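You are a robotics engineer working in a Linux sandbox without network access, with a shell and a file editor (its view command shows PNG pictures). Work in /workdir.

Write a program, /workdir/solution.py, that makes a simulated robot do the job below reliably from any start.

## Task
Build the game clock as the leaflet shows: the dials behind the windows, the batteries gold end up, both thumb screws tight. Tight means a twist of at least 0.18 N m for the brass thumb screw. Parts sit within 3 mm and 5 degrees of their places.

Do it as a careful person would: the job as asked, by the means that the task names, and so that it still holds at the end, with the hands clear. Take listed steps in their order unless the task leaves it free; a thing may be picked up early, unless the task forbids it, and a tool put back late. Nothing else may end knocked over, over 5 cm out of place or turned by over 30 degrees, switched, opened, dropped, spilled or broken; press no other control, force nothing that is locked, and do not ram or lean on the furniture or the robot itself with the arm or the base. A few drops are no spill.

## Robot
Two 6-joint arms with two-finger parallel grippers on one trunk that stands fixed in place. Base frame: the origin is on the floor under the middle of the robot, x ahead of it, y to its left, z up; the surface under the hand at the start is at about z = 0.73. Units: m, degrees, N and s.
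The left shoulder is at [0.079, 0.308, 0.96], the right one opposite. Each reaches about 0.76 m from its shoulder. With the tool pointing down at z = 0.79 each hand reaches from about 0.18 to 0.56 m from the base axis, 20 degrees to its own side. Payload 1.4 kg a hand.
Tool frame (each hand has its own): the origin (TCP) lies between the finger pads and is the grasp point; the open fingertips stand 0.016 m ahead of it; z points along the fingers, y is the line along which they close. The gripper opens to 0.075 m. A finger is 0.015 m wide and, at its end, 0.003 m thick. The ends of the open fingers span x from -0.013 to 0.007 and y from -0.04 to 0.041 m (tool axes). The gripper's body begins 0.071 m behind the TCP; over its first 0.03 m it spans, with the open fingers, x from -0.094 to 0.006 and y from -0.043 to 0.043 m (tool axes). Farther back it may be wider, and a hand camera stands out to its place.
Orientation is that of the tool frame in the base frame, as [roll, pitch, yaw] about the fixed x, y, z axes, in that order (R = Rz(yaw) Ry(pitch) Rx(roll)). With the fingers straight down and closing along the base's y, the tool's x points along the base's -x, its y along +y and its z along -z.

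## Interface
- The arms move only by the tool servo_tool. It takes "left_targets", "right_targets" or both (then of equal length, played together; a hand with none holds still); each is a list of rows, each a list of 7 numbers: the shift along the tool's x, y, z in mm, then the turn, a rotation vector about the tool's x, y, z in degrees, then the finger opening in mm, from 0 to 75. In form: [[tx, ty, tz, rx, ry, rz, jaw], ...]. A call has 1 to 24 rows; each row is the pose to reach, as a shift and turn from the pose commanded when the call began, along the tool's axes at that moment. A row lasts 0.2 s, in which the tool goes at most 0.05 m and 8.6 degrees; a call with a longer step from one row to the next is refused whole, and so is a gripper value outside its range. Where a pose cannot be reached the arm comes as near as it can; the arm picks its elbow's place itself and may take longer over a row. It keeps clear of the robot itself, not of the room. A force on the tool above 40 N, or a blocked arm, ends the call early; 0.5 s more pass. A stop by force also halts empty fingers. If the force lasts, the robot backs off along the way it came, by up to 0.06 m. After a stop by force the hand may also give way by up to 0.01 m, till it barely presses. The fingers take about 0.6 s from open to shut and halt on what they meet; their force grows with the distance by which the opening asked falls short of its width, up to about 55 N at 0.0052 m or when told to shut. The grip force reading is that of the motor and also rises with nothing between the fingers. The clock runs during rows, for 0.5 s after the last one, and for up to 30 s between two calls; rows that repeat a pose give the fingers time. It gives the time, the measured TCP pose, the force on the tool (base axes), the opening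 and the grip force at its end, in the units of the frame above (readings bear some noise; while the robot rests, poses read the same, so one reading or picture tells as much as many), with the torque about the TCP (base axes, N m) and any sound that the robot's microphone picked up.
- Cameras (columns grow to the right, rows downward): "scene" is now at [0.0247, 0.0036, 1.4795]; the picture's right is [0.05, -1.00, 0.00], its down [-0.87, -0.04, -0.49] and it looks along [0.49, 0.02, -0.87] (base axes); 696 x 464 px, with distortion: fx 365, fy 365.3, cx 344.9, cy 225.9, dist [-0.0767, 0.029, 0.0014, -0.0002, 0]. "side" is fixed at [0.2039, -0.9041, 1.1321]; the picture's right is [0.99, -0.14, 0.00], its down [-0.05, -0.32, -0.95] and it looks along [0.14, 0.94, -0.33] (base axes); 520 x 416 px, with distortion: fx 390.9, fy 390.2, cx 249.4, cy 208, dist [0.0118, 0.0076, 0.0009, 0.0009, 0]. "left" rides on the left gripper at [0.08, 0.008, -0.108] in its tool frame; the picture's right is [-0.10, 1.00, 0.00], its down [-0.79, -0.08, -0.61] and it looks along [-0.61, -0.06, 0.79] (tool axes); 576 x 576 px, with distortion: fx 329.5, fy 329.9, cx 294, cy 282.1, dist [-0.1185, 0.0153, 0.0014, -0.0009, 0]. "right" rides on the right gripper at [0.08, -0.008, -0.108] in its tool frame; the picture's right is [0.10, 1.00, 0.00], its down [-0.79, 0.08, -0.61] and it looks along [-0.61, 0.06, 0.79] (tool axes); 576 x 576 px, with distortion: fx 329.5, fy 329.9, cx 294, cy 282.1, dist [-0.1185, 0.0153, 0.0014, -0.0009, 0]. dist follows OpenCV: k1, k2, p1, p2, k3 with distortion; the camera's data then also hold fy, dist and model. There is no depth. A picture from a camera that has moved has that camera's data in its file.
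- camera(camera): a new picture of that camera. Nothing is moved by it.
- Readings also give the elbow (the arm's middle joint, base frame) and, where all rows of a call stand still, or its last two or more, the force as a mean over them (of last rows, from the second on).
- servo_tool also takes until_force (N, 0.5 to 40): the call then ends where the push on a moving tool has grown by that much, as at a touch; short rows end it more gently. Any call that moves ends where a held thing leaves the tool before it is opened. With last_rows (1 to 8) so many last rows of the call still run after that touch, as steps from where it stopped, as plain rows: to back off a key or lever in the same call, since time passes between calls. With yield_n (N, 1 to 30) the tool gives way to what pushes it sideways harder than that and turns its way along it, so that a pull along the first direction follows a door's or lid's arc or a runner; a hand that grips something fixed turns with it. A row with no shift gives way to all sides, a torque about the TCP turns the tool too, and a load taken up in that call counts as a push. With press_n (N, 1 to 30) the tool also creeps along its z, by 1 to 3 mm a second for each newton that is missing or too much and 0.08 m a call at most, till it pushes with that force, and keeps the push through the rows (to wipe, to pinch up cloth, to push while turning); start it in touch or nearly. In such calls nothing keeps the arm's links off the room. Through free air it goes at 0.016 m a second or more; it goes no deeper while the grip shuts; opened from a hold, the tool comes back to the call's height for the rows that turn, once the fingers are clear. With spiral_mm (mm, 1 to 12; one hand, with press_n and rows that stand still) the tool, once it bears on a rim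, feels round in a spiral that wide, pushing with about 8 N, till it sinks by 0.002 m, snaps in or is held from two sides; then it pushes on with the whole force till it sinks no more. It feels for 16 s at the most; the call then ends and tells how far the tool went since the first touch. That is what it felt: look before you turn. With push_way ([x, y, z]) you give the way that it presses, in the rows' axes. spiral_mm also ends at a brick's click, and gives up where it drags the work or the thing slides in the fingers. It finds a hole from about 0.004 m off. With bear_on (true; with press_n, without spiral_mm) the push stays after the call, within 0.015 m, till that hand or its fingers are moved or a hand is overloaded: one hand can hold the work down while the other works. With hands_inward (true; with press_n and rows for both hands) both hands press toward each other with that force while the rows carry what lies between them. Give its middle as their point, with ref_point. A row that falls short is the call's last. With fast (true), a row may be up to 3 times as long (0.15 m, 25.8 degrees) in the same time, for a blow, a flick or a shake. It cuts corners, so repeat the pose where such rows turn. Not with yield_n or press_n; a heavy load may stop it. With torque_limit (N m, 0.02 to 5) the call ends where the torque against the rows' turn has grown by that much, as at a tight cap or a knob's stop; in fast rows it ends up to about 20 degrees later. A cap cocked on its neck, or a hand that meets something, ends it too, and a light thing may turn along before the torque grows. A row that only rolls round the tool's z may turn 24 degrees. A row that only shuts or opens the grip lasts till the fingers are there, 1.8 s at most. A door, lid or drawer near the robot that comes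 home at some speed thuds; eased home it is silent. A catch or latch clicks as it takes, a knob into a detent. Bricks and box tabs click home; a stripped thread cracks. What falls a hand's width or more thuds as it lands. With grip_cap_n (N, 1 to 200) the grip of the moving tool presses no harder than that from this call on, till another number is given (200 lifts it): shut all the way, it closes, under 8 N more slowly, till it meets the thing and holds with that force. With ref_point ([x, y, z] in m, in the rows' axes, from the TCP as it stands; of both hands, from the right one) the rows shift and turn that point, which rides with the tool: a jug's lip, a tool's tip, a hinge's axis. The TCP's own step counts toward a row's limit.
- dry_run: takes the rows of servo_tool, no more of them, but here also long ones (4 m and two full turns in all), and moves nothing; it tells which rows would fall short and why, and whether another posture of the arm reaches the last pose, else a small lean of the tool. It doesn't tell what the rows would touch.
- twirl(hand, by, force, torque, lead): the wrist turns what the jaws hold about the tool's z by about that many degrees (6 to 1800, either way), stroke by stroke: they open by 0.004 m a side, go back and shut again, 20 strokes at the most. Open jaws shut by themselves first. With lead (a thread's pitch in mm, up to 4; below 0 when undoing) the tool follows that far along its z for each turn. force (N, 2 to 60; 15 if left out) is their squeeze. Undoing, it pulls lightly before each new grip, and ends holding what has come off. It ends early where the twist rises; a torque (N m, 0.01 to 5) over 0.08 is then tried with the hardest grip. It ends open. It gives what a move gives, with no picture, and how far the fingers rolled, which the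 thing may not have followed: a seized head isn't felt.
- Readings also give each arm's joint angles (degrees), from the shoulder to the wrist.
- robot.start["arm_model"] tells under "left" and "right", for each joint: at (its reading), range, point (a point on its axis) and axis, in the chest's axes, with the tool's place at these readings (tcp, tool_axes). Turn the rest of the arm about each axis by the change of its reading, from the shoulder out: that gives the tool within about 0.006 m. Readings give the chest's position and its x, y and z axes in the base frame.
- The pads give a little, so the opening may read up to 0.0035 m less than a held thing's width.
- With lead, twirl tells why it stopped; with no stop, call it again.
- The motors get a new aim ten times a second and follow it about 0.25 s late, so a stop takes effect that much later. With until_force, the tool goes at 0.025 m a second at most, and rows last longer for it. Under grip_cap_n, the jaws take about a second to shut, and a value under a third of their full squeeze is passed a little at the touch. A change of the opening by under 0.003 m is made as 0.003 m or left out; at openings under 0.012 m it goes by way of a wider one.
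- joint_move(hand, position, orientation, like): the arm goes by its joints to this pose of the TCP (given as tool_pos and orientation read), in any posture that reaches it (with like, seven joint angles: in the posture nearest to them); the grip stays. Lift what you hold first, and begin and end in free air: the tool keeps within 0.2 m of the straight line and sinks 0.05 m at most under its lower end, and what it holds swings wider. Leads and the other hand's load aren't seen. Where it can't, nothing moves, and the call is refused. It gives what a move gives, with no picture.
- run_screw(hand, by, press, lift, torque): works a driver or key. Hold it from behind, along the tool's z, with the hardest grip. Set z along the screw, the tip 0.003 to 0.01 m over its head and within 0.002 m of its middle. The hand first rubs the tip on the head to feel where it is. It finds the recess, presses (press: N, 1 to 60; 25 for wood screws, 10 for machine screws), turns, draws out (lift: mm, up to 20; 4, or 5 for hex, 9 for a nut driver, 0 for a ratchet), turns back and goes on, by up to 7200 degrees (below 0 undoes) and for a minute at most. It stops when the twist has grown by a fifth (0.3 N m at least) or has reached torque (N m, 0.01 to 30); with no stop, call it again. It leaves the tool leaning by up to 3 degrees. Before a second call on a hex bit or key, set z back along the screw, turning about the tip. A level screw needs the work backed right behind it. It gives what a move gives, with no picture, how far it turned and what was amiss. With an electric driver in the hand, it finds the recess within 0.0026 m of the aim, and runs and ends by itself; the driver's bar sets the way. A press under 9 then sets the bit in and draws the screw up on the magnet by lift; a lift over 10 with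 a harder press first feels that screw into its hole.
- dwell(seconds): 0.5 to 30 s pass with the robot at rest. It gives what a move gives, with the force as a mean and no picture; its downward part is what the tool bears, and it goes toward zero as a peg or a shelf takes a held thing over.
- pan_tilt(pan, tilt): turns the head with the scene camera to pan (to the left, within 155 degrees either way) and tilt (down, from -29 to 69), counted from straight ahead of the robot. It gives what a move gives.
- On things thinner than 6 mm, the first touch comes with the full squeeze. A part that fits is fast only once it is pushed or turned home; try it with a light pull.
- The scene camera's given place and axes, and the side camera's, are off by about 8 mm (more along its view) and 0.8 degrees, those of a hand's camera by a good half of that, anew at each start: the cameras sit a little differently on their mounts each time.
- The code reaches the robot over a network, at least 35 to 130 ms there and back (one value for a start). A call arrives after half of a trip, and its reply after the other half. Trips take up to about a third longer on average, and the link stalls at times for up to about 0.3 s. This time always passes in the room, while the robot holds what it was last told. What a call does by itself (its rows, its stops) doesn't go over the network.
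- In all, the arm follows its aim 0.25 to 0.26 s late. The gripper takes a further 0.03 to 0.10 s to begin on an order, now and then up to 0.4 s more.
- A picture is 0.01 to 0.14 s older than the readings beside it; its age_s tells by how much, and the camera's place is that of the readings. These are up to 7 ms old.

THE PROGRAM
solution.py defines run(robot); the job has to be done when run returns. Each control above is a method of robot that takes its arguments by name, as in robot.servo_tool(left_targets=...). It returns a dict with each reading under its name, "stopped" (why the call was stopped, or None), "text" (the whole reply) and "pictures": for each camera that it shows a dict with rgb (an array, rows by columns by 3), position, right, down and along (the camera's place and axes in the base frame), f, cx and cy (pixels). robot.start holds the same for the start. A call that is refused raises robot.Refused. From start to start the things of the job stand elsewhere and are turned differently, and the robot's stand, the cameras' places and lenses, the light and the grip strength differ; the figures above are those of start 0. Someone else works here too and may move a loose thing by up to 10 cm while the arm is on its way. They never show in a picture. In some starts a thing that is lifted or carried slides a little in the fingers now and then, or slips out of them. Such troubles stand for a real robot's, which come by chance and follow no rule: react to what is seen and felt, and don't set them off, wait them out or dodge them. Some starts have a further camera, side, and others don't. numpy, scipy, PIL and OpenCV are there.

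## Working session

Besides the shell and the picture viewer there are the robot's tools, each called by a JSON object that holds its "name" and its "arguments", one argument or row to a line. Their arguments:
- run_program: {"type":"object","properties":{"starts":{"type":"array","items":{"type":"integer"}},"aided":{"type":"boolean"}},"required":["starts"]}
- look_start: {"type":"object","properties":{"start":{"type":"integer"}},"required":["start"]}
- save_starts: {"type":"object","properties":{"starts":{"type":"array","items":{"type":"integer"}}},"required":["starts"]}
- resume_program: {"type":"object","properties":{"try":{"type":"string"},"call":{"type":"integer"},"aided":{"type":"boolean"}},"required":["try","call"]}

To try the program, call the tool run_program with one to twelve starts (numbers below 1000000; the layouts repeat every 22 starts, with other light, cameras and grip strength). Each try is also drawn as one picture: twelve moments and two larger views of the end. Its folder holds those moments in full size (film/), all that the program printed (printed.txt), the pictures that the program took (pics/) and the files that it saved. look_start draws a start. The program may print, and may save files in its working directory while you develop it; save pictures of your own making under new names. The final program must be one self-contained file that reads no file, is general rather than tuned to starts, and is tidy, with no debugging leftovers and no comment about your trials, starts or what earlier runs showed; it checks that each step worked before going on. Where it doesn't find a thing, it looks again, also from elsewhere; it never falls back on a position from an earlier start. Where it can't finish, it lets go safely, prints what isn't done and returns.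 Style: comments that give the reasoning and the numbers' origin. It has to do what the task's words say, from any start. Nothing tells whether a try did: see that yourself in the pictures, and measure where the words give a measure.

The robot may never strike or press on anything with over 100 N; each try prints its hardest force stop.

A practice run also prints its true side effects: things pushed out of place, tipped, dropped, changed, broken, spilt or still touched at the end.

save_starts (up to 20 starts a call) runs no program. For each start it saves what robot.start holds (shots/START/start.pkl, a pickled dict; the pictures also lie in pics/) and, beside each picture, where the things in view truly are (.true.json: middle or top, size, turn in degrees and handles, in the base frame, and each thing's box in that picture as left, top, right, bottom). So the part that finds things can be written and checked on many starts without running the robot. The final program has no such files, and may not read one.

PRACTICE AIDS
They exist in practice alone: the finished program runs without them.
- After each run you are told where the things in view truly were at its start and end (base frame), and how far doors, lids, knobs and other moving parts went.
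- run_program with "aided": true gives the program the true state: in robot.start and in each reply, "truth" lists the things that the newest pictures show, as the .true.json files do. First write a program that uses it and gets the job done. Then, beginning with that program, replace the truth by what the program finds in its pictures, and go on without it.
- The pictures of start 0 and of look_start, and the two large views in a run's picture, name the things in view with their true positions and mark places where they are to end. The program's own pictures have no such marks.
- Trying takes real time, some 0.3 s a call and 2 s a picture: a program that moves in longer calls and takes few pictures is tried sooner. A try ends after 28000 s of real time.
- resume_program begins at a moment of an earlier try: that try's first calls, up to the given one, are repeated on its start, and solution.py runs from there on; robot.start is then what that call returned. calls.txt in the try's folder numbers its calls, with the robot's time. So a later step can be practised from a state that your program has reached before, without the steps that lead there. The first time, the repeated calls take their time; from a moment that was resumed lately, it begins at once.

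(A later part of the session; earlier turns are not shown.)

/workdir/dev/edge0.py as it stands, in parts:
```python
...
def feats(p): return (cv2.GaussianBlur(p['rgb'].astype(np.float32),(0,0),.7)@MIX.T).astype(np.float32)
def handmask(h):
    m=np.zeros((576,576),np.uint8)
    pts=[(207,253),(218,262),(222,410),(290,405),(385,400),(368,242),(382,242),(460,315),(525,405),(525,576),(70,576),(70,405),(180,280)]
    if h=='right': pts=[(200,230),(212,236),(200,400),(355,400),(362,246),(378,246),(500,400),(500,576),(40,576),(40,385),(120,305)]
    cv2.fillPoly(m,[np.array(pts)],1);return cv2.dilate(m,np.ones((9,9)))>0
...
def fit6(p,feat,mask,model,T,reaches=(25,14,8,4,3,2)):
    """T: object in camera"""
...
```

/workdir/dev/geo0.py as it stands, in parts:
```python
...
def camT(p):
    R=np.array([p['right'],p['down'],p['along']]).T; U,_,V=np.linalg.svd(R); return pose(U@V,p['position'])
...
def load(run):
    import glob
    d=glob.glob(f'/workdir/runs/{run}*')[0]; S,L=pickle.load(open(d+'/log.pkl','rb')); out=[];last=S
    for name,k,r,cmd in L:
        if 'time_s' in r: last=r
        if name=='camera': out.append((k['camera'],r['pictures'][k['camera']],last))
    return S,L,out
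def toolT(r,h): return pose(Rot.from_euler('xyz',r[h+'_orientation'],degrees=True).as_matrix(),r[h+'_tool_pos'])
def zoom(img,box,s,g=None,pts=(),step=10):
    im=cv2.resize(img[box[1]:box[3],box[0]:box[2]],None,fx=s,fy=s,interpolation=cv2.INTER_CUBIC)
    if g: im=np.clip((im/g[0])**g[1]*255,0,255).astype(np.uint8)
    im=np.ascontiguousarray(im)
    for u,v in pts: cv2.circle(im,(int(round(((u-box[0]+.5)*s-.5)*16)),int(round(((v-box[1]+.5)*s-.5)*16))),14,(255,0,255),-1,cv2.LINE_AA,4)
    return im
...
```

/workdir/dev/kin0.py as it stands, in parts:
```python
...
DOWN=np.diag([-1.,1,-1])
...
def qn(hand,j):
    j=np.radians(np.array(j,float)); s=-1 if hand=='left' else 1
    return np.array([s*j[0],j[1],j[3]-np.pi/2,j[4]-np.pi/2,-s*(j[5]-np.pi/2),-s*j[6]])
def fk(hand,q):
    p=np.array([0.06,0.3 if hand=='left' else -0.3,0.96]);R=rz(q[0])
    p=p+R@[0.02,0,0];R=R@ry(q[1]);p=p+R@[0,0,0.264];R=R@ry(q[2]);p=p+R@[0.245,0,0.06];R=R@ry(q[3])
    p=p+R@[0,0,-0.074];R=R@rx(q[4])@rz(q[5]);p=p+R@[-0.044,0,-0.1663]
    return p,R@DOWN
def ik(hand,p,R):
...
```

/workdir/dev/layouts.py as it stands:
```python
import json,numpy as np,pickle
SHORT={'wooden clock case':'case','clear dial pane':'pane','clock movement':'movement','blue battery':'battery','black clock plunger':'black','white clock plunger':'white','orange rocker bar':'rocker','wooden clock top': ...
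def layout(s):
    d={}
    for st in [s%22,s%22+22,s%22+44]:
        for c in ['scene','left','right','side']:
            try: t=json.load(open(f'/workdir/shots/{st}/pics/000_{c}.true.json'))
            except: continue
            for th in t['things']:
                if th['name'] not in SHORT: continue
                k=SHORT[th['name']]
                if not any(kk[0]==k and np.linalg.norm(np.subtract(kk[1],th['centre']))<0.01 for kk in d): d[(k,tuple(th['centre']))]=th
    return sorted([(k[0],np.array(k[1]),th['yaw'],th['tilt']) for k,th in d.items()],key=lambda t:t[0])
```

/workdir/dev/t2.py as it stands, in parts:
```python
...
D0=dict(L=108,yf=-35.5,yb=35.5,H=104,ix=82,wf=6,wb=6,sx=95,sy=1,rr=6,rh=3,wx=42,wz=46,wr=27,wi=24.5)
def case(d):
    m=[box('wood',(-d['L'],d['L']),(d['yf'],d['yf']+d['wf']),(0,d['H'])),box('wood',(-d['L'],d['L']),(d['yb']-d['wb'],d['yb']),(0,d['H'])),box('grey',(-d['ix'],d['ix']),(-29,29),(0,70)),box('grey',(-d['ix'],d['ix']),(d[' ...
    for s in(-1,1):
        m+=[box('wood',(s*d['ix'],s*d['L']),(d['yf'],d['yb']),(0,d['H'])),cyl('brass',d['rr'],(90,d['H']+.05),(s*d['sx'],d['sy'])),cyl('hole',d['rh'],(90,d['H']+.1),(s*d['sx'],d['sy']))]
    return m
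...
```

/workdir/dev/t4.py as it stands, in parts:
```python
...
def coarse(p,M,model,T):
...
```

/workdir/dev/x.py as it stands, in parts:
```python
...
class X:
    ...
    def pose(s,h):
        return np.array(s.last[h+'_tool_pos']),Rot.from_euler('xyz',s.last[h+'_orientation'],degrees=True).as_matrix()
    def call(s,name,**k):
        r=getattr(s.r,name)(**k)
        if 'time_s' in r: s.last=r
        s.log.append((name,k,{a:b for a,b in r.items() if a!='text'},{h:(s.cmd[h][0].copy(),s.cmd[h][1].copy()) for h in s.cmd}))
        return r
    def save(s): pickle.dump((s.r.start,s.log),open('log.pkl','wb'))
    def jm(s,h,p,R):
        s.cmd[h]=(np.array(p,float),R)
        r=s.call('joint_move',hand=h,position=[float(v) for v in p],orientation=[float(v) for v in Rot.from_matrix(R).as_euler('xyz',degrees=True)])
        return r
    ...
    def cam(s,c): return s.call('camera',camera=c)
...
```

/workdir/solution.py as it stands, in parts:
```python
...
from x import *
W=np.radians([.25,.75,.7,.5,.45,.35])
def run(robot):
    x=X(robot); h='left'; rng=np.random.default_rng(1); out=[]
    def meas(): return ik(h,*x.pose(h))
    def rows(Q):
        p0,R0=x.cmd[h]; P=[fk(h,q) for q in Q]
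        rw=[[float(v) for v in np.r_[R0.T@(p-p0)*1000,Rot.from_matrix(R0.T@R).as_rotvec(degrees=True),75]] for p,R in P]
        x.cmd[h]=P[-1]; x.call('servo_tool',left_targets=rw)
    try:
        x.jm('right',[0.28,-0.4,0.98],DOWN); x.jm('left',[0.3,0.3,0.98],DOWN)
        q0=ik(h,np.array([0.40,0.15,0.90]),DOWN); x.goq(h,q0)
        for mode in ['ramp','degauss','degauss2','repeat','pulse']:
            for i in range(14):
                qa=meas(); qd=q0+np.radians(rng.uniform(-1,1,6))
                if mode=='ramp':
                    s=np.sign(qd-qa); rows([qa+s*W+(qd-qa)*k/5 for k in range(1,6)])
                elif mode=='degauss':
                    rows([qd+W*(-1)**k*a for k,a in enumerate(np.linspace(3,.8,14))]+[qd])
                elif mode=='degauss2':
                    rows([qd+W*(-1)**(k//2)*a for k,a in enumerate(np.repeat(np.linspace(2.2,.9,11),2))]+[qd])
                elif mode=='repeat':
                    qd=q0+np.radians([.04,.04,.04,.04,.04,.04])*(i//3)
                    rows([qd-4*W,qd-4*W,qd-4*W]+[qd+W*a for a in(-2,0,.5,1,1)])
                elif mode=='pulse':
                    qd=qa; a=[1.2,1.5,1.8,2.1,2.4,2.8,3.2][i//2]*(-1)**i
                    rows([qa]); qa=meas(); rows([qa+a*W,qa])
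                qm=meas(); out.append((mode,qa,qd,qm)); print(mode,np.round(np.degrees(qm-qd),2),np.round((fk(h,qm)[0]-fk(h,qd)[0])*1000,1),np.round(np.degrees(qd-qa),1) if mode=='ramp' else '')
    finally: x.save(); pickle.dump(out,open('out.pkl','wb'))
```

{"name": "run_program", "arguments": {
  "starts": [4]
}}

```text
start 4: the program crashed; ended at 27 s after 18 calls; force stops 0; side effects: none; picture: runs/009_start4/film.png
truly, at the start (base frame, m): wooden clock case middle [0.49, 0.108, 0.782], turned -91.0 degrees; clear dial pane middle [0.512, 0.359, 0.778], turned -95.0 degrees; clock movement middle [0.32, 0.229, 0.768], turned -27.0 degrees; blue battery middle [0.249, 0.305, 0.755], turned -123.0 degrees; black clock plunger middle [0.581, 0.224, 0.75], turned -90.0 degrees; clock movement middle [0.589, -0.026, 0.768], turned -131.0 degrees; blue battery middle [0.56, 0.104, 0.755], turned -31.0 degrees; white clock plunger middle [0.401, -0.19, 0.75], turned 169.0 degrees; orange rocker bar middle [0.277, 0.084, 0.734], turned 117.0 degrees; wooden clock top middle [0.509, -0.229, 0.745], turned -90.0 degrees; brass thumb screw middle [0.405, 0.265, 0.739], turned 79.0 degrees; brass thumb screw middle [0.605, -0.164, 0.739], turned -30.0 degrees; rocker rest middle [0.345, 0.07, 0.736], turned -90.0 degrees; small parts holder middle [0.31, -0.23, 0.741], turned -90.0 degrees; small parts holder middle [0.31, 0.37, 0.741], turned -90.0 degrees; pane holder middle [0.513, 0.359, 0.74], turned -95.0 degrees
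truly, at the end (base frame, m): wooden clock case middle [0.49, 0.108, 0.782], turned -91.0 degrees; clear dial pane middle [0.512, 0.359, 0.778], turned -95.0 degrees; clock movement middle [0.32, 0.229, 0.768], turned -27.0 degrees; blue battery middle [0.249, 0.305, 0.755], turned -123.0 degrees; black clock plunger middle [0.581, 0.224, 0.75], turned -90.0 degrees; clock movement middle [0.589, -0.026, 0.768], turned -131.0 degrees; blue battery middle [0.56, 0.104, 0.755], turned -31.0 degrees; white clock plunger middle [0.401, -0.19, 0.75], turned 169.0 degrees; orange rocker bar middle [0.277, 0.084, 0.734], turned 117.0 degrees; wooden clock top middle [0.509, -0.229, 0.745], turned -90.0 degrees; brass thumb screw middle [0.405, 0.265, 0.739], turned 79.0 degrees; brass thumb screw middle [0.605, -0.164, 0.739], turned -30.0 degrees; rocker rest middle [0.345, 0.07, 0.736], turned -90.0 degrees; small parts holder middle [0.31, 0.37, 0.741], turned -90.0 degrees; pane holder middle [0.513, 0.359, 0.74], turned -95.0 degrees; small parts holder middle [0.31, -0.23, 0.741], turned -90.0 degrees
ramp [-0.12 -0.11  0.37 -0.1  -0.    0.05] [-1.5 -0.3 -0.7] [-0.1  1.9 -1.9  0.5 -0.8  0. ]
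ramp [-0.09  0.22  0.13  0.13  0.03  0.06] [-1.6 -0.  -1.8] [ 0.8 -1.   0.4 -1.7  0.9  0.2]
ramp [-0.01  0.31 -0.37  0.32 -0.04 -0.15] [ 0.1 -0.1 -0.3] [-0.9  0.5 -0.6  0.7 -1.3 -0.3]
ramp [ 0.04  0.08  0.48 -0.23  0.07  0.09] [-1.2  0.9 -2.4] [-0.2 -1.4  1.3 -0.7  0.7  1.3]
ramp [-0.06  0.18 -0.19  0.29 -0.01 -0.2 ] [-0.6 -0.1 -0.2] [ 1.5  0.8 -0.9  0.2 -0.7 -0.1]
ramp [ 0.03  0.07  0.54 -0.08  0.09  0.01] [-2.1  1.2 -2.4] [-0.8 -1.4  0.4  0.7  0.9  0.1]
ramp [-0.02  0.07 -0.12 -0.22 -0.24 -0.07] [ 1.  -1.3 -0.1] [-1.   0.8 -0.9 -1.4 -0.  -0.1]
ramp [ 0.07  0.17  0.23  0.22 -0.36 -0.06] [-2.3  0.3 -1.6] [ 1.1 -0.6  0.9  1.1 -0.  -0.1]
ramp [ 0.03 -0.1   0.21  0.11 -0.01  0.26] [-1.2  0.4 -0. ] [-1.   1.  -0.5  0.3 -0.3  0.2]
ramp [ 0.28  0.47  0.27  0.28 -0.19 -0.21] [-2.2  2.4 -3.5] [ 0.1 -1.4  0.1  0.   1.4 -0.9]
ramp [-0.12  0.05 -0.35 -0.39  0.22 -0.29] [ 3.  -1.1  0.7] [-0.1 -0.6 -0.7 -0.6  0.1 -0.2]
ramp [ 0.16 -0.23  0.57  0.    0.18 -0.07] [-1.8  2.4 -0.7] [ 0.   1.2  0.7  0.9 -1.6  0.7]
ramp [ 0.1  -0.09 -0.15 -0.12 -0.04 -0.03] [1.4 0.1 1. ] [ 1.2 -0.2 -1.  -1.9  0.9  0.9]
ramp [-0.11 -0.03  0.34  0.3   0.08  0.13] [-2.9  0.5 -0.8] [-0.2  1.   0.3  0.6  0.2 -1.4]
Traceback (most recent call last):
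  File "solution.py", line 20, in run
    rows([qd+W*(-1)**k*a for k,a in enumerate(np.linspace(3,.8,14))]+[qd])
    ~~~~^^^^^^^^^^^^^^^^^^^^^^^^^^^^^^^^^^^^^^^^^^^^^^^^^^^^^^^^^^^^^^^^^^
  File "solution.py", line 10, in rows
    x.cmd[h]=P[-1]; x.call('servo_tool',left_targets=rw)
                    ~~~~~~^^^^^^^^^^^^^^^^^^^^^^^^^^^^^^
  File "/workdir/dev/x.py", line 12, in call
    r=getattr(s.r,name)(**k)
Refused: row 2 steps farther than a row can; nothing moved
```

```bash
cd /workdir; cat runs/009_start4/printed.txt | sed 's/  */ /g'
```

```text
ramp [-0.12 -0.11 0.37 -0.1 -0. 0.05] [-1.5 -0.3 -0.7] [-0.1 1.9 -1.9 0.5 -0.8 0. ]
ramp [-0.09 0.22 0.13 0.13 0.03 0.06] [-1.6 -0. -1.8] [ 0.8 -1. 0.4 -1.7 0.9 0.2]
ramp [-0.01 0.31 -0.37 0.32 -0.04 -0.15] [ 0.1 -0.1 -0.3] [-0.9 0.5 -0.6 0.7 -1.3 -0.3]
ramp [ 0.04 0.08 0.48 -0.23 0.07 0.09] [-1.2 0.9 -2.4] [-0.2 -1.4 1.3 -0.7 0.7 1.3]
ramp [-0.06 0.18 -0.19 0.29 -0.01 -0.2 ] [-0.6 -0.1 -0.2] [ 1.5 0.8 -0.9 0.2 -0.7 -0.1]
ramp [ 0.03 0.07 0.54 -0.08 0.09 0.01] [-2.1 1.2 -2.4] [-0.8 -1.4 0.4 0.7 0.9 0.1]
ramp [-0.02 0.07 -0.12 -0.22 -0.24 -0.07] [ 1. -1.3 -0.1] [-1. 0.8 -0.9 -1.4 -0. -0.1]
ramp [ 0.07 0.17 0.23 0.22 -0.36 -0.06] [-2.3 0.3 -1.6] [ 1.1 -0.6 0.9 1.1 -0. -0.1]
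ramp [ 0.03 -0.1 0.21 0.11 -0.01 0.26] [-1.2 0.4 -0. ] [-1. 1. -0.5 0.3 -0.3 0.2]
ramp [ 0.28 0.47 0.27 0.28 -0.19 -0.21] [-2.2 2.4 -3.5] [ 0.1 -1.4 0.1 0. 1.4 -0.9]
ramp [-0.12 0.05 -0.35 -0.39 0.22 -0.29] [ 3. -1.1 0.7] [-0.1 -0.6 -0.7 -0.6 0.1 -0.2]
ramp [ 0.16 -0.23 0.57 0. 0.18 -0.07] [-1.8 2.4 -0.7] [ 0. 1.2 0.7 0.9 -1.6 0.7]
ramp [ 0.1 -0.09 -0.15 -0.12 -0.04 -0.03] [1.4 0.1 1. ] [ 1.2 -0.2 -1. -1.9 0.9 0.9]
ramp [-0.11 -0.03 0.34 0.3 0.08 0.13] [-2.9 0.5 -0.8] [-0.2 1. 0.3 0.6 0.2 -1.4]
Traceback (most recent call last):
 File "solution.py", line 20, in run
 rows([qd+W*(-1)**k*a for k,a in enumerate(np.linspace(3,.8,14))]+[qd])
 ~~~~^^^^^^^^^^^^^^^^^^^^^^^^^^^^^^^^^^^^^^^^^^^^^^^^^^^^^^^^^^^^^^^^^^
 File "solution.py", line 10, in rows
 x.cmd[h]=P[-1]; x.call('servo_tool',left_targets=rw)
 ~~~~~~^^^^^^^^^^^^^^^^^^^^^^^^^^^^^^
 File "/workdir/dev/x.py", line 12, in call
 r=getattr(s.r,name)(**k)
Refused: row 2 steps farther than a row can; nothing moved
```

```bash
cd /workdir; python - <<'E'
s=open('solution.py').read()
s=s.replace("W=np.radians([.25,.75,.7,.5,.45,.35])","W=np.radians([.25,-.8,.55,.5,.45,.35])")
s=s.replace("['ramp','degauss','degauss2','repeat','pulse']","['degauss','degauss2','repeat','pulse']")
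s=s.replace("rows([qa+a*W,qa])","rows([qa+a*W,qa])").replace("print(mode,","print(mode[-3:],")
open('solution.py','w').write(s)
E
```

```text
(no output)
```

{"name": "run_program", "arguments": {
  "starts": [4]
}}

```text
start 4: the program ran to its end; ended at 185 s after 73 calls; force stops 0; side effects: none; picture: runs/010_start4/film.png
truly, at the start (base frame, m): wooden clock case middle [0.49, 0.108, 0.782], turned -91.0 degrees; clear dial pane middle [0.512, 0.359, 0.778], turned -95.0 degrees; clock movement middle [0.32, 0.229, 0.768], turned -27.0 degrees; blue battery middle [0.249, 0.305, 0.755], turned -123.0 degrees; black clock plunger middle [0.581, 0.224, 0.75], turned -90.0 degrees; clock movement middle [0.589, -0.026, 0.768], turned -131.0 degrees; blue battery middle [0.56, 0.104, 0.755], turned -31.0 degrees; white clock plunger middle [0.401, -0.19, 0.75], turned 169.0 degrees; orange rocker bar middle [0.277, 0.084, 0.734], turned 117.0 degrees; wooden clock top middle [0.509, -0.229, 0.745], turned -90.0 degrees; brass thumb screw middle [0.405, 0.265, 0.739], turned 79.0 degrees; brass thumb screw middle [0.605, -0.164, 0.739], turned -30.0 degrees; rocker rest middle [0.345, 0.07, 0.736], turned -90.0 degrees; small parts holder middle [0.31, -0.23, 0.741], turned -90.0 degrees; small parts holder middle [0.31, 0.37, 0.741], turned -90.0 degrees; pane holder middle [0.513, 0.359, 0.74], turned -95.0 degrees
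truly, at the end (base frame, m): wooden clock case middle [0.49, 0.108, 0.782], turned -91.0 degrees; clear dial pane middle [0.512, 0.359, 0.778], turned -95.0 degrees; clock movement middle [0.32, 0.229, 0.768], turned -27.0 degrees; blue battery middle [0.249, 0.305, 0.755], turned -123.0 degrees; black clock plunger middle [0.581, 0.224, 0.75], turned -90.0 degrees; clock movement middle [0.589, -0.026, 0.768], turned -131.0 degrees; blue battery middle [0.56, 0.104, 0.755], turned -31.0 degrees; white clock plunger middle [0.401, -0.19, 0.75], turned 169.0 degrees; orange rocker bar middle [0.277, 0.084, 0.734], turned 117.0 degrees; wooden clock top middle [0.509, -0.229, 0.745], turned -90.0 degrees; brass thumb screw middle [0.405, 0.265, 0.739], turned 79.0 degrees; brass thumb screw middle [0.605, -0.164, 0.739], turned -30.0 degrees; rocker rest middle [0.345, 0.07, 0.736], turned -90.0 degrees; small parts holder middle [0.31, 0.37, 0.741], turned -90.0 degrees; pane holder middle [0.513, 0.359, 0.74], turned -95.0 degrees; small parts holder middle [0.31, -0.23, 0.741], turned -90.0 degrees
11  0.09  0.46 -0.01  0.17 -0.01] [-1.7  1.9 -2.3] 
ss2 [-0.02 -0.05  0.24  0.02  0.14 -0.01] [-1.   0.7 -0.6] 
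ss2 [-0.02 -0.06 -0.12  0.16  0.05 -0.15] [-0.   0.2  0.9] 
ss2 [0.05 0.04 0.36 0.09 0.15 0.12] [-1.8  1.4 -1.5] 
ss2 [0.06 0.11 0.14 0.01 0.27 0.12] [-0.3  1.3 -1.3] 
ss2 [ 0.11  0.02  0.05 -0.01  0.2  -0.03] [ 0.3  1.3 -0.4] 
ss2 [-0.02  0.22  0.08  0.01  0.08  0.11] [-0.6  0.3 -1.6] 
ss2 [ 0.15  0.05  0.26 -0.05 -0.04 -0.03] [-0.7  1.2 -1.3] 
ss2 [ 0.11  0.53  0.02 -0.06  0.02 -0.1 ] [-0.1  0.9 -3.3] 
ss2 [ 0.03  0.19  0.09 -0.1  -0.13 -0.07] [-0.2 -0.  -1.5] 
ss2 [-0.01  0.05 -0.08  0.22  0.04 -0.21] [-0.5  0.4  0.1] 
ss2 [ 0.11  0.27 -0.38  0.43  0.16 -0.21] [ 0.2  1.3 -0. ] 
ss2 [ 0.08 -0.    0.34  0.25 -0.1  -0.11] [-2.4  1.3 -1. ] 
ss2 [ 0.04  0.33 -0.14  0.05 -0.13 -0.07] [ 0.  -0.1 -1.5] 
eat [-0.07 -0.07  0.25 -0.07  0.28  0.07] [-0.7  0.6 -0.6] 
eat [ 0.15  0.13  0.26  0.42 -0.1  -0.26] [-2.7  2.  -1.4] 
eat [-0.03  0.08  0.03  0.12  0.02 -0.18] [-0.7  0.3 -0.5] 
eat [-0.04  0.19 -0.21  0.42  0.19 -0.14] [-0.8  0.7 -0.1] 
eat [ 0.07 -0.12  0.38 -0.13 -0.24 -0.05] [-1.2  0.2 -0.6] 
eat [-0.09  0.13 -0.01  0.33  0.06 -0.09] [-1.6  0.2 -0.5] 
eat [ 0.16 -0.19  0.48 -0.07 -0.26 -0.22] [-1.6  1.1 -0.6] 
eat [-0.03 -0.06  0.38 -0.23  0.22  0.07] [-0.6  0.7 -1.3] 
eat [ 0.08  0.21  0.08 -0.03 -0.17 -0.24] [-0.4  0.4 -1.6] 
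eat [ 0.08  0.31  0.06  0.19  0.05 -0.12] [-1.1  1.2 -2. ] 
eat [ 0.07  0.2   0.36  0.07 -0.07 -0.32] [-2.   1.3 -2.4] 
eat [ 0.06  0.27  0.01  0.19  0.09 -0.11] [-0.8  1.1 -1.6] 
eat [ 0.03 -0.14  0.5  -0.23  0.03 -0.15] [-1.2  0.9 -1.1] 
eat [ 0.07  0.26  0.15  0.02 -0.3  -0.3 ] [-1.2  0.3 -2. ] 
lse [-0.01  0.04  0.12 -0.07 -0.04  0.  ] [-0.4  0.  -0.7] 
lse [ 0.01 -0.06  0.    0.02 -0.09 -0.11] [-0.1 -0.1  0.4] 
lse [ 0.04 -0.08  0.44 -0.04 -0.01 -0.04] [-1.7  0.9 -1.1] 
lse [ 0.    0.01 -0.01 -0.22 -0.02 -0.1 ] [ 0.9 -0.3 -0.2] 
lse [-0.25 -0.18  0.35  0.09  0.11  0.05] [-2.3 -0.5 -0.1] 
lse [ 0.    0.42 -0.45  0.24  0.02 -0.  ] [ 0.7 -0.2 -0.8] 
lse [ 0.13  0.05  0.02  0.27  0.08 -0.14] [-0.8  1.6 -0.2] 
lse [ 0.07  0.16  0.08 -0.46 -0.02 -0.17] [ 1.4 -0.  -1.6] 
lse [-0.06  0.    0.1   0.24  0.08  0.05] [-1.5  0.4 -0.2] 
lse [-0.06  0.37 -0.07 -0.19 -0.25 -0.14] [ 0.2 -1.2 -2.1] 
lse [-0.04 -0.21  0.27  0.49  0.32  0.13] [-2.7  1.7  0.7] 
lse [-0.02  0.69 -0.37  0.02 -0.23 -0.19] [ 0.6 -0.9 -2.8] 
lse [ 0.04 -0.73  0.34  0.62  0.01  0.15] [-3.   1.4  3.8] 
lse [-0.22  0.92 -0.87  0.29 -0.22 -0.28] [ 1.1 -2.4 -2.2]
```

```bash
cd /workdir/dev; cat > t21.py <<'E'
from geo0 import *
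S,L,P=load('010');A=[]
for name,k,r,cmd in L:
    if name!='servo_tool': continue
    h='left';T=toolT(r,h);q=qn(h,r[h+'_joint angles']);p,R=fk(h,q);qc=ik(h,*cmd[h])
    A.append(np.r_[(T[:3,3]-p)*1000,Rot.from_matrix(T[:3,:3]@R.T).as_rotvec(degrees=True),np.degrees(q-qc),(T[:3,3]-cmd[h][0])*1000,Rot.from_matrix(T[:3,:3]@cmd[h][1].T).as_rotvec(degrees=True)])
A=np.array(A);np.set_printoptions(precision=2);print(A[:,:6].mean(0),A[:,:6].std(0))
print(A[29:43,6:]);print(A[1:15,6:].std(0),A[15:29,6:].std(0),A[29:43,6:].std(0),sep='\n')
print(L[35][2])
E
OMP_NUM_THREADS=1 python t21.py
```

```text
[-0.01  0.    0.01  0.01  0.    0.  ] [0.21 0.26 0.22 0.05 0.05 0.05]
[[-0.31  0.69 -0.24 -0.61 -0.15 -0.29  1.89 -3.27 -3.73 -0.21 -0.07 -0.6 ]
 [-0.11  0.89 -0.24 -0.11 -0.45 -0.59 -0.11 -1.87 -4.53 -0.31  0.73 -0.7 ]
 [-0.31  0.79 -0.44 -0.41 -0.45 -0.49  1.89 -3.57 -3.63 -0.41  0.13 -0.8 ]
 [-0.25  1.05 -0.78 -0.05 -0.29 -0.53  1.82 -3.13 -3.26 -0.19  0.24 -0.78]
 [-0.25  0.75 -0.28 -0.55 -0.69 -0.43  1.42 -3.63 -3.76 -0.69  0.13 -0.58]
 [-0.35  0.85 -0.48 -0.25 -0.39 -0.43  1.02 -3.63 -3.66 -0.29  0.34 -0.78]
 [-0.09  0.61 -0.12 -0.59 -0.63 -0.57  0.96 -2.78 -3.69 -0.68  0.24 -0.65]
 [-0.29  0.81 -0.22 -0.69 -0.23 -0.27  1.96 -3.18 -4.39 -0.27 -0.06 -0.56]
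 [-0.19  1.01 -0.62 -0.49 -0.63 -0.57  2.16 -3.48 -4.69 -0.58  0.24 -0.76]
 [-0.23  1.07 -0.46 -0.33 -0.37 -0.51  1.49 -2.64 -5.12 -0.26  0.44 -0.64]
 [-0.13  0.87 -0.06 -0.53 -0.57 -0.71  0.59 -2.54 -5.52 -0.36  0.54 -0.84]
 [-0.23  1.07 -0.56 -0.23 -0.37 -0.51  1.79 -2.74 -4.72 -0.26  0.34 -0.64]
 [-0.27  0.63 -0.1  -0.77 -0.51 -0.45  1.42 -3.   -4.26 -0.44  0.05 -0.72]
 [-0.17  1.03 -0.4  -0.47 -0.81 -0.65  1.42 -3.6  -5.16 -0.64  0.44 -0.81]]
[0.09 0.15 0.24 0.17 0.07 0.08 0.84 0.62 0.63 0.09 0.14 0.1 ]
[0.05 0.15 0.22 0.14 0.12 0.09 0.79 0.61 1.03 0.12 0.17 0.12]
[0.08 0.16 0.2  0.21 0.18 0.12 0.6  0.5  0.67 0.17 0.22 0.09]
{'stopped': None, 'time_s': 139.1, 'left_tool_pos': [0.3986, 0.1507, 0.899], 'left_orientation': [-179.9, -0.3, -179.9], 'left_contact_force': [4.2, -2.0, 0.6], 'left_ft_torque': [-0.05, -0.03, -0.03], 'left_width': 0.075, 'left_grip_force': 0.0, 'left_joint angles': [21.3, 32.9, 0.0, 80.6, 66.8, 89.8, 21.3], 'left_elbow': [0.2119, 0.241, 1.182], 'right_tool_pos': [0.2794, -0.4011, 0.9794], 'right_orientation': [-179.6, -0.3, 179.9], 'right_contact_force': [0.4, -0.5, 0.3], 'right_ft_torque': [-0.04, 0.03, -0.01], 'right_width': 0.075, 'right_grip_force': 0.2, 'right_joint angles': [-20.7, 2.3, 0.0, 102.5, 75.4, 90.5, -20.6], 'right_elbow': [0.0881, -0.3113, 1.2241], "left joints allow a turn about the tool's z of": [140.0, -100.0], 'chest position': [-0.0002, -0.0, 0.96], 'chest axes': [[1.0, 0.0, 0.0], [0.0, 1.0, 0.0], [0.0, 0.0, 1.0]], 'pictures': {}}
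```

```bash
cd /workdir; cat > solution.py <<'E'
import sys; sys.path.insert(0,'/workdir/dev')
from x import *
W=np.radians([.25,-.8,.55,.5,.45,.35])
def run(robot):
    x=X(robot); h='left'; rng=np.random.default_rng(1); out=[]
    def meas(): return ik(h,*x.pose(h))
    def rows(Q):
        p0,R0=x.cmd[h]; P=[fk(h,q) for q in Q]
        rw=[[float(v) for v in np.r_[R0.T@(p-p0)*1000,Rot.from_matrix(R0.T@R).as_rotvec(degrees=True),75]] for p,R in P]
        x.cmd[h]=P[-1]; x.call('servo_tool',left_targets=rw)
    def mark(m): x.log.append(('mark',m,{},None))
    try:
        x.jm('right',[0.28,-0.4,0.98],DOWN); x.jm('left',[0.3,0.3,0.98],DOWN)
        q0=ik(h,np.array([0.45,0.12,0.89]),DOWN); x.goq(h,q0)
        mark('repeat')
        for i in range(10):
            rows([q0-4*W]*3+[q0+W*a for a in(-2,0,.5,1,1)]); x.cam(h)
        mark('hold')
        for i in range(6): rows([q0+W]); x.cam(h)
        mark('dwell')
        for i in range(3): x.call('dwell',seconds=3); x.cam(h)
        mark('tiny')
        for i in range(25): rows([q0+W*(1+i*.05)]); x.cam(h)
        mark('slow')
        for i in range(6):
            rows([q0-4*W]*3+[q0+W*a for a in np.linspace(-2,1,21)]); x.cam(h)
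        mark('jm')
        for i in range(6):
            x.jm(h,*fk(h,q0-4*W)); x.jm(h,*fk(h,q0+W)); x.cam(h)
    finally: x.save()
E
cat dev/t4.py; cat dev/t2.py
```

```text
from edge0 import *
from t2 import case,D0
import sys
D0.update(yf=-35.8,yb=35.8,H=102.5,ix=82.1,wf=5.6,wb=5.8,sx=95.2,sy=0,rr=5.6,rh=2.8)
def coarse(p,M,model,T):
    im=cv2.GaussianBlur(p['rgb'].astype(np.float32),(0,0),1)+6;a=np.log(im[...,0]/im[...,1]);wood=((a>.25)&(im[...,0]<150)&(im[...,0]>25)).astype(np.float32);teal=(a<-.35).astype(np.float32)
    g=np.mgrid[-60:636:3,-60:636:3];uv=np.c_[g[1].ravel(),g[0].ravel()];t,c,N=cast(moved(model,T),rays(p,uv));c=c.reshape(g[0].shape);t=t.reshape(c.shape)
    W=(c==CI['wood']).astype(np.float32);A=np.isfinite(t).astype(np.float32);ring=cv2.dilate(A,np.ones((5,5)))-A
    f=lambda x:np.ascontiguousarray((x*~M)[::3,::3])
    sc=cv2.matchTemplate(W-ring,f(wood),cv2.TM_CCORR)-cv2.matchTemplate(A-ring*.5,f(teal),cv2.TM_CCORR)
    i,j=np.unravel_index(sc.argmax(),sc.shape);du=(20-j)*3;dv=(20-i)*3
    u=proj(p,T[:3,3]+T[:3,2]*.06);r=rays(p,[u,u+[du,dv]]);r/=np.linalg.norm(r,axis=1)[:,None]
    return pose(Rot.from_rotvec(np.cross(r[0],r[1])).as_matrix())@T
if __name__=='__main__':
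  Tc=pose(rz(np.radians(-91)),[.49,.108,.7315]);m=case(D0)
  for run in sys.argv[1:]:
    S,L,P=load(run);out=[]
    for h,p,r in P:
        F=feats(p);M=handmask(h);T=coarse(p,M,m,inv(camT(p))@Tc)
        T,res,w=fit6(p,F,M,m,T,(12,8,5,3,2));out.append((h,{k:v for k,v in p.items() if k!='rgb'},r,T,np.median(np.abs(res[w>.3])),(w>.3).mean(),len(w)))
    pickle.dump(out,open(f'{run}.pnp','wb'));print(run,np.round([o[4] for o in out],2))
from edge0 import *
D0=dict(L=108,yf=-35.5,yb=35.5,H=104,ix=82,wf=6,wb=6,sx=95,sy=1,rr=6,rh=3,wx=42,wz=46,wr=27,wi=24.5)
def case(d):
    m=[box('wood',(-d['L'],d['L']),(d['yf'],d['yf']+d['wf']),(0,d['H'])),box('wood',(-d['L'],d['L']),(d['yb']-d['wb'],d['yb']),(0,d['H'])),box('grey',(-d['ix'],d['ix']),(-29,29),(0,70)),box('grey',(-d['ix'],d['ix']),(d['yf']+d['wf'],d['yf']+d['wf']+.3),(0,95))]
    for s in(-1,1):
        m+=[box('wood',(s*d['ix'],s*d['L']),(d['yf'],d['yb']),(0,d['H'])),cyl('brass',d['rr'],(90,d['H']+.05),(s*d['sx'],d['sy'])),cyl('hole',d['rh'],(90,d['H']+.1),(s*d['sx'],d['sy']))]
    return m
if __name__=='__main__':
    S,L,P=load('004');Tc=pose(rz(np.radians(-91)),[.49,.108,.73]);ims=[]
    V=[]
    for i in [0,1,2,3,4,5,6,7]:
        h,p,r=P[i];F=feats(p);M=handmask(h)
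        T,res,w=fit6(p,F,M,case(D0),inv(camT(p))@Tc);V.append([p,F,M,T]);print(i,len(res),np.median(np.abs(res)))
    keys=[k for k in D0 if k not in('L','yf','wx','wz','wr','wi')];d=dict(D0)
    for reach in(5,3,2):
        Ms=[measure(p,F,M,moved(case(d),T),[],reach) for p,F,M,T in V]
        def f(v):
            dd=dict(d);dd.update({k:d[k]+a for k,a in zip(keys,v)});m=case(dd);o=[]
            for j,((p,F,M,T),(cn,idx,tg,nr,w,uv)) in enumerate(zip(V,Ms)):
                X=points(moved(m,T@exp6(v[len(keys)+6*j:][:6]/1000)),cn)[idx];o.append(((proj(p,X)-tg)*nr).sum(1)*np.sqrt(w))
            return np.concatenate(o)
        s=least_squares(f,np.zeros(len(keys)+6*len(V)),loss='cauchy',f_scale=.6,max_nfev=5)
        d.update({k:d[k]+a for k,a in zip(keys,s.x)})
        for j,v in enumerate(V): v[3]=v[3]@exp6(s.x[len(keys)+6*j:][:6]/1000)
        print({k:round(float(a),2) for k,a in d.items()},np.median(np.abs(s.fun)))
    pickle.dump([(p,T) for p,F,M,T in V],open('V4.pkl','wb'))
    for p,F,M,T in V:
        C=Tc@inv(T);T0=camT(p);print((C[:3,3]-T0[:3,3])*1000,Rot.from_matrix(C[:3,:3]@T0[:3,:3].T).as_rotvec(degrees=True))
    save('a',np.hstack([zoom(V[j][0]['rgb'],b,2.2,(130,.7),measure(*V[j][:3],moved(case(d),V[j][3]),[],2)[5]) for j,b in[(2,(80,0,520,400)),(5,(230,0,450,400))]]))
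```

{"name": "run_program", "arguments": {
  "starts": [4]
}}

```text
start 4: the program ran to its end; ended at 112 s after 121 calls; force stops 0; side effects: none; picture: runs/011_start4/film.png
truly, at the start (base frame, m): wooden clock case middle [0.49, 0.108, 0.782], turned -91.0 degrees; clear dial pane middle [0.512, 0.359, 0.778], turned -95.0 degrees; clock movement middle [0.32, 0.229, 0.768], turned -27.0 degrees; blue battery middle [0.249, 0.305, 0.755], turned -123.0 degrees; black clock plunger middle [0.581, 0.224, 0.75], turned -90.0 degrees; clock movement middle [0.589, -0.026, 0.768], turned -131.0 degrees; blue battery middle [0.56, 0.104, 0.755], turned -31.0 degrees; white clock plunger middle [0.401, -0.19, 0.75], turned 169.0 degrees; orange rocker bar middle [0.277, 0.084, 0.734], turned 117.0 degrees; wooden clock top middle [0.509, -0.229, 0.745], turned -90.0 degrees; brass thumb screw middle [0.405, 0.265, 0.739], turned 79.0 degrees; brass thumb screw middle [0.605, -0.164, 0.739], turned -30.0 degrees; rocker rest middle [0.345, 0.07, 0.736], turned -90.0 degrees; small parts holder middle [0.31, -0.23, 0.741], turned -90.0 degrees; small parts holder middle [0.31, 0.37, 0.741], turned -90.0 degrees; pane holder middle [0.513, 0.359, 0.74], turned -95.0 degrees
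truly, at the end (base frame, m): wooden clock case middle [0.49, 0.108, 0.782], turned -91.0 degrees; clear dial pane middle [0.512, 0.359, 0.778], turned -95.0 degrees; clock movement middle [0.32, 0.229, 0.768], turned -27.0 degrees; blue battery middle [0.249, 0.305, 0.755], turned -123.0 degrees; black clock plunger middle [0.581, 0.224, 0.75], turned -90.0 degrees; clock movement middle [0.589, -0.026, 0.768], turned -131.0 degrees; blue battery middle [0.56, 0.104, 0.755], turned -31.0 degrees; white clock plunger middle [0.401, -0.19, 0.75], turned 169.0 degrees; orange rocker bar middle [0.277, 0.084, 0.734], turned 117.0 degrees; wooden clock top middle [0.509, -0.229, 0.745], turned -90.0 degrees; brass thumb screw middle [0.405, 0.265, 0.739], turned 79.0 degrees; brass thumb screw middle [0.605, -0.164, 0.739], turned -30.0 degrees; rocker rest middle [0.345, 0.07, 0.736], turned -90.0 degrees; small parts holder middle [0.31, -0.23, 0.741], turned -90.0 degrees; pane holder middle [0.513, 0.359, 0.74], turned -95.0 degrees; game clock leaflet middle [0.759, 0.088, 0.863], turned -90.0 degrees
```

```bash
cd /workdir/dev; cat > t22.py <<'E'
from t4 import *
S,L,P=load('011');Tc=pose(rz(np.radians(-91)),[.49,.108,.7315]);m=case(D0);h='left';M=handmask(h);T=None;ref=None
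np.set_printoptions(precision=2)
for name,k,r,cmd in L:
    if name=='mark': print(k);continue
    if name!='camera': last=r;continue
    p=r['pictures'][h];F=feats(p)
    if T is None: T=coarse(p,M,m,inv(camT(p))@Tc);C=pose(np.eye(3))
    else: T=inv(camT(p))@Tw
    T,res,w=fit6(p,F,M,m,T,(8,4,2));Tw=camT(p)@T
    tool=toolT(last,h);vis=Tc@inv(T)@inv(camT(p))@tool
    if ref is None: ref=(tool,vis)
    d=lambda A,B:np.r_[(A[:3,3]-B[:3,3])*1000,Rot.from_matrix(A[:3,:3]@B[:3,:3].T).as_rotvec(degrees=True)]
    a=d(tool,ref[0]);b=d(vis,ref[1]);print(' '.join('%5.2f'%v for v in a),'|',' '.join('%5.2f'%v for v in b-a))
E
OMP_NUM_THREADS=1 python t22.py
```

```text
repeat
 0.00  0.00  0.00  0.00  0.00  0.00 |  0.00  0.00  0.00  0.00  0.00  0.00
-0.30  0.00  0.20  0.10  0.10 -0.20 | -0.22 -0.22 -0.00 -0.00  0.00 -0.01
-1.10  0.90  0.90  0.10  0.40 -0.10 |  0.03 -0.35  0.20  0.01  0.00  0.04
 1.30 -0.90  2.00 -0.30 -0.10 -0.20 | -0.25  0.05 -0.06 -0.00  0.01  0.00
 0.10 -0.50  0.50 -0.40  0.20 -0.10 | -0.20 -0.31  0.16  0.06  0.02  0.02
-0.20  0.20  2.00 -0.10 -0.00  0.00 | -0.31  0.26  0.10  0.16  0.07  0.04
-0.10 -1.40  1.30 -0.40 -0.10 -0.20 |  0.02 -0.16  0.07 -0.00  0.01 -0.01
 1.50 -0.10  1.90 -0.20 -0.30  0.00 | -0.03  0.01 -0.30  0.01  0.03  0.03
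 0.80  0.10  0.90 -0.10 -0.20 -0.10 | -0.41 -0.13  0.00  0.05  0.05  0.02
 1.60 -0.10  1.80 -0.20 -0.10 -0.20 | -0.18 -0.38 -0.14  0.02  0.02  0.02
hold
 1.60  0.00  1.80 -0.20 -0.10 -0.20 | -0.22 -0.42 -0.13  0.01  0.00  0.02
 1.60  0.00  1.80 -0.20 -0.10 -0.20 | -0.19 -0.41 -0.10  0.04  0.02  0.02
 1.60  0.10  1.90 -0.20 -0.10 -0.20 | -0.25 -0.50 -0.08  0.05  0.00  0.03
 1.60  0.10  1.90 -0.20 -0.10 -0.20 | -0.26 -0.34 -0.17  0.01 -0.00  0.01
 1.60  0.20  1.90 -0.20 -0.10 -0.20 | -0.22 -0.26 -0.13 -0.01  0.02  0.02
 1.50  0.30  1.90 -0.20 -0.10 -0.10 | -0.21 -0.33 -0.10  0.01  0.03  0.01
dwell
 1.40  0.60  1.90 -0.20 -0.10 -0.10 | -0.16 -0.24 -0.12 -0.01  0.01  0.02
 1.30  0.80  2.00 -0.20 -0.10 -0.10 | -0.23 -0.04 -0.01  0.03  0.03  0.02
 1.30  0.90  2.00 -0.20 -0.10 -0.10 | -0.16  0.00 -0.03  0.03  0.03  0.04
tiny
 1.30  1.00  2.10 -0.20 -0.10 -0.10 | -0.17 -0.05  0.02  0.03  0.04  0.03
 1.30  1.00  2.10 -0.20 -0.10 -0.10 | -0.18  0.04  0.01  0.01  0.02  0.03
 1.10  1.00  2.20 -0.20 -0.10 -0.10 | -0.11  0.16 -0.01  0.02  0.04  0.05
 1.10  1.00  2.20 -0.20 -0.10 -0.10 | -0.05  0.21 -0.06  0.01  0.02  0.04
 0.90  1.30  2.00 -0.20 -0.10 -0.10 | -0.15 -0.00 -0.05  0.00  0.05  0.03
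 0.90  1.30  1.90 -0.20 -0.10  0.00 | -0.17  0.07 -0.03  0.00  0.04  0.01
 0.80  1.40  2.00 -0.20 -0.10  0.00 | -0.19 -0.05  0.01  0.03  0.04  0.03
 0.80  1.40  2.00 -0.20 -0.00  0.00 | -0.09  0.06 -0.10 -0.00  0.04  0.02
-1.10  2.50  2.80  0.20  0.30  0.40 | -0.34 -0.04 -0.03  0.03  0.06  0.08
-1.20  2.60  2.80  0.20  0.40  0.40 | -0.27 -0.05  0.05  0.05  0.07  0.08
-1.30  2.70  3.00  0.20  0.40  0.40 | -0.24 -0.09 -0.02  0.03  0.06  0.07
-1.30  2.70  3.00  0.20  0.40  0.40 | -0.30 -0.07  0.01  0.05  0.03  0.08
-1.30  2.80  3.10  0.30  0.30  0.40 | -0.32 -0.11  0.06  0.03  0.02  0.08
-2.20  3.50  3.40  0.30  0.40  0.40 | -0.62 -0.13  0.14  0.05  0.07  0.07
-2.20  3.60  3.40  0.30  0.40  0.40 | -0.57 -0.06  0.15  0.03  0.09  0.07
-2.90  3.70  4.20  0.50  0.40  0.49 |  0.00 -0.33  0.36 -0.03 -0.01  0.04
-2.70  3.90  4.40  0.40  0.40  0.50 | -0.01  0.01  0.14  0.02  0.04  0.06
-2.60  3.90  4.40  0.40  0.40  0.50 | -0.03  0.02  0.18 -0.01  0.02  0.04
-2.60  3.90  4.50  0.40  0.40  0.50 | -0.07  0.04  0.20 -0.00  0.05  0.06
-2.50  4.20  4.50  0.40  0.40  0.50 | -0.06 -0.25  0.12  0.04  0.03  0.07
-2.50  4.20  4.70  0.40  0.40  0.60 | -0.03 -0.18  0.07 -0.02  0.01  0.03
-2.50  4.20  4.80  0.40  0.40  0.60 | -0.06 -0.17  0.11 -0.00  0.01  0.05
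-2.50  5.00  5.70  0.50  0.20  0.69 | -0.28 -0.26  0.28 -0.02  0.03  0.04
-2.40  5.10  5.80  0.50  0.20  0.69 | -0.27 -0.22  0.22  0.01  0.05  0.06
-2.30  5.50  6.10  0.60  0.20  0.69 | -0.28 -0.34  0.20  0.02  0.05  0.05
slow
-0.70 -0.50  1.60 -0.00  0.10 -0.10 | -0.45 -0.01  0.02  0.04  0.06  0.00
-0.40 -1.00  0.80  0.00 -0.10 -0.10 | -0.07 -0.24  0.17 -0.01 -0.03  0.03
-1.90  0.10  1.50  0.10  0.40 -0.00 | -0.06 -0.27  0.09 -0.02 -0.01  0.02
 1.20 -1.20  0.80 -0.30 -0.20 -0.10 | -0.33 -0.16 -0.08 -0.01  0.02  0.01
-0.10 -0.30  1.60 -0.10 -0.10  0.10 | -0.12 -0.17 -0.18  0.02  0.04  0.06
-0.50  0.00  1.00 -0.10  0.10  0.00 | -0.30 -0.37  0.14  0.08  0.05  0.04
jm
 0.30 -0.90  0.70 -0.30  0.10 -0.10 | -0.19 -0.13 -0.12  0.02  0.03 -0.02
-0.60 -0.90  0.40 -0.10  0.10 -0.30 | -0.06 -0.19 -0.13  0.01  0.06 -0.01
-0.40 -0.90  0.00 -0.10  0.30 -0.20 | -0.41 -0.16 -0.48  0.10  0.19 -0.01
-1.40 -0.90 -2.40  0.10  0.50 -0.20 | -0.15 -0.27 -0.19  0.01  0.01 -0.01
-0.10 -1.20  0.10 -0.30  0.20 -0.10 | -0.16 -0.17 -0.28  0.02  0.01 -0.01
-0.20 -1.80 -0.70  0.00  0.10 -0.40 |  0.02 -0.21 -0.29 -0.01  0.03 -0.03
```

```bash
cd /workdir/dev
cat > t23.py <<'E'
from layouts import *
import glob
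for s in range(22):
    d={}
    for st in[s,s+22,s+44]:
        for f in glob.glob(f'/workdir/shots/{st}/pics/*.true.json'):
            for t in json.load(open(f))['things']:
                if t['name'] not in SHORT: d[t['name']]=t
    L=layout(s);t=d.get('game clock leaflet')
    if t:
        c=np.array(t['centre'][:2]);a=np.radians(t['yaw']);u=np.array([np.cos(a),np.sin(a)]);P=c+np.linspace(-1,1,41)[:,None]*u*t['size'][0]/2
        print(s,t['centre'],t['size'],t['yaw'],t['tilt'],'r %.2f'%min(np.linalg.norm(P-[.06,y],axis=1).min() for y in(.3,-.3)),sorted((round(float(np.linalg.norm(P-x[1][:2],axis=1).min()),2),x[0]) for x in L)[:2],[k for k in d if 'leaflet' not in k])
    else: print(s,list(d))
E
python t23.py
cat > t24.py <<'E'
from geo0 import *
S,L,P=load('007');V=[(h,p,r) for h,p,r in P][-13:]
print([(h,r[h+'_width']) for h,p,r in V])
save('a',np.vstack([np.hstack([zoom(V[i][1]['rgb'],(0,176,576,576),1,(160,.6)) for i in ii]) for ii in[(0,3,8),(9,11,12)]]))
E
python t24.py
```

```text
0 []
1 []
2 []
3 []
4 []
5 []
6 []
7 []
8 []
9 []
10 []
11 []
12 []
13 []
14 []
15 []
16 []
17 []
18 []
19 []
20 []
21 []
[('left', 0.0748), ('left', 0.0596), ('left', 0.0448), ('left', 0.0297), ('left', 0.0196), ('left', 0.0137), ('left', 0.0073), ('left', 0.0028), ('left', 0.0), ('right', 0.075), ('right', 0.0451), ('right', 0.014), ('right', 0.0)]
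```

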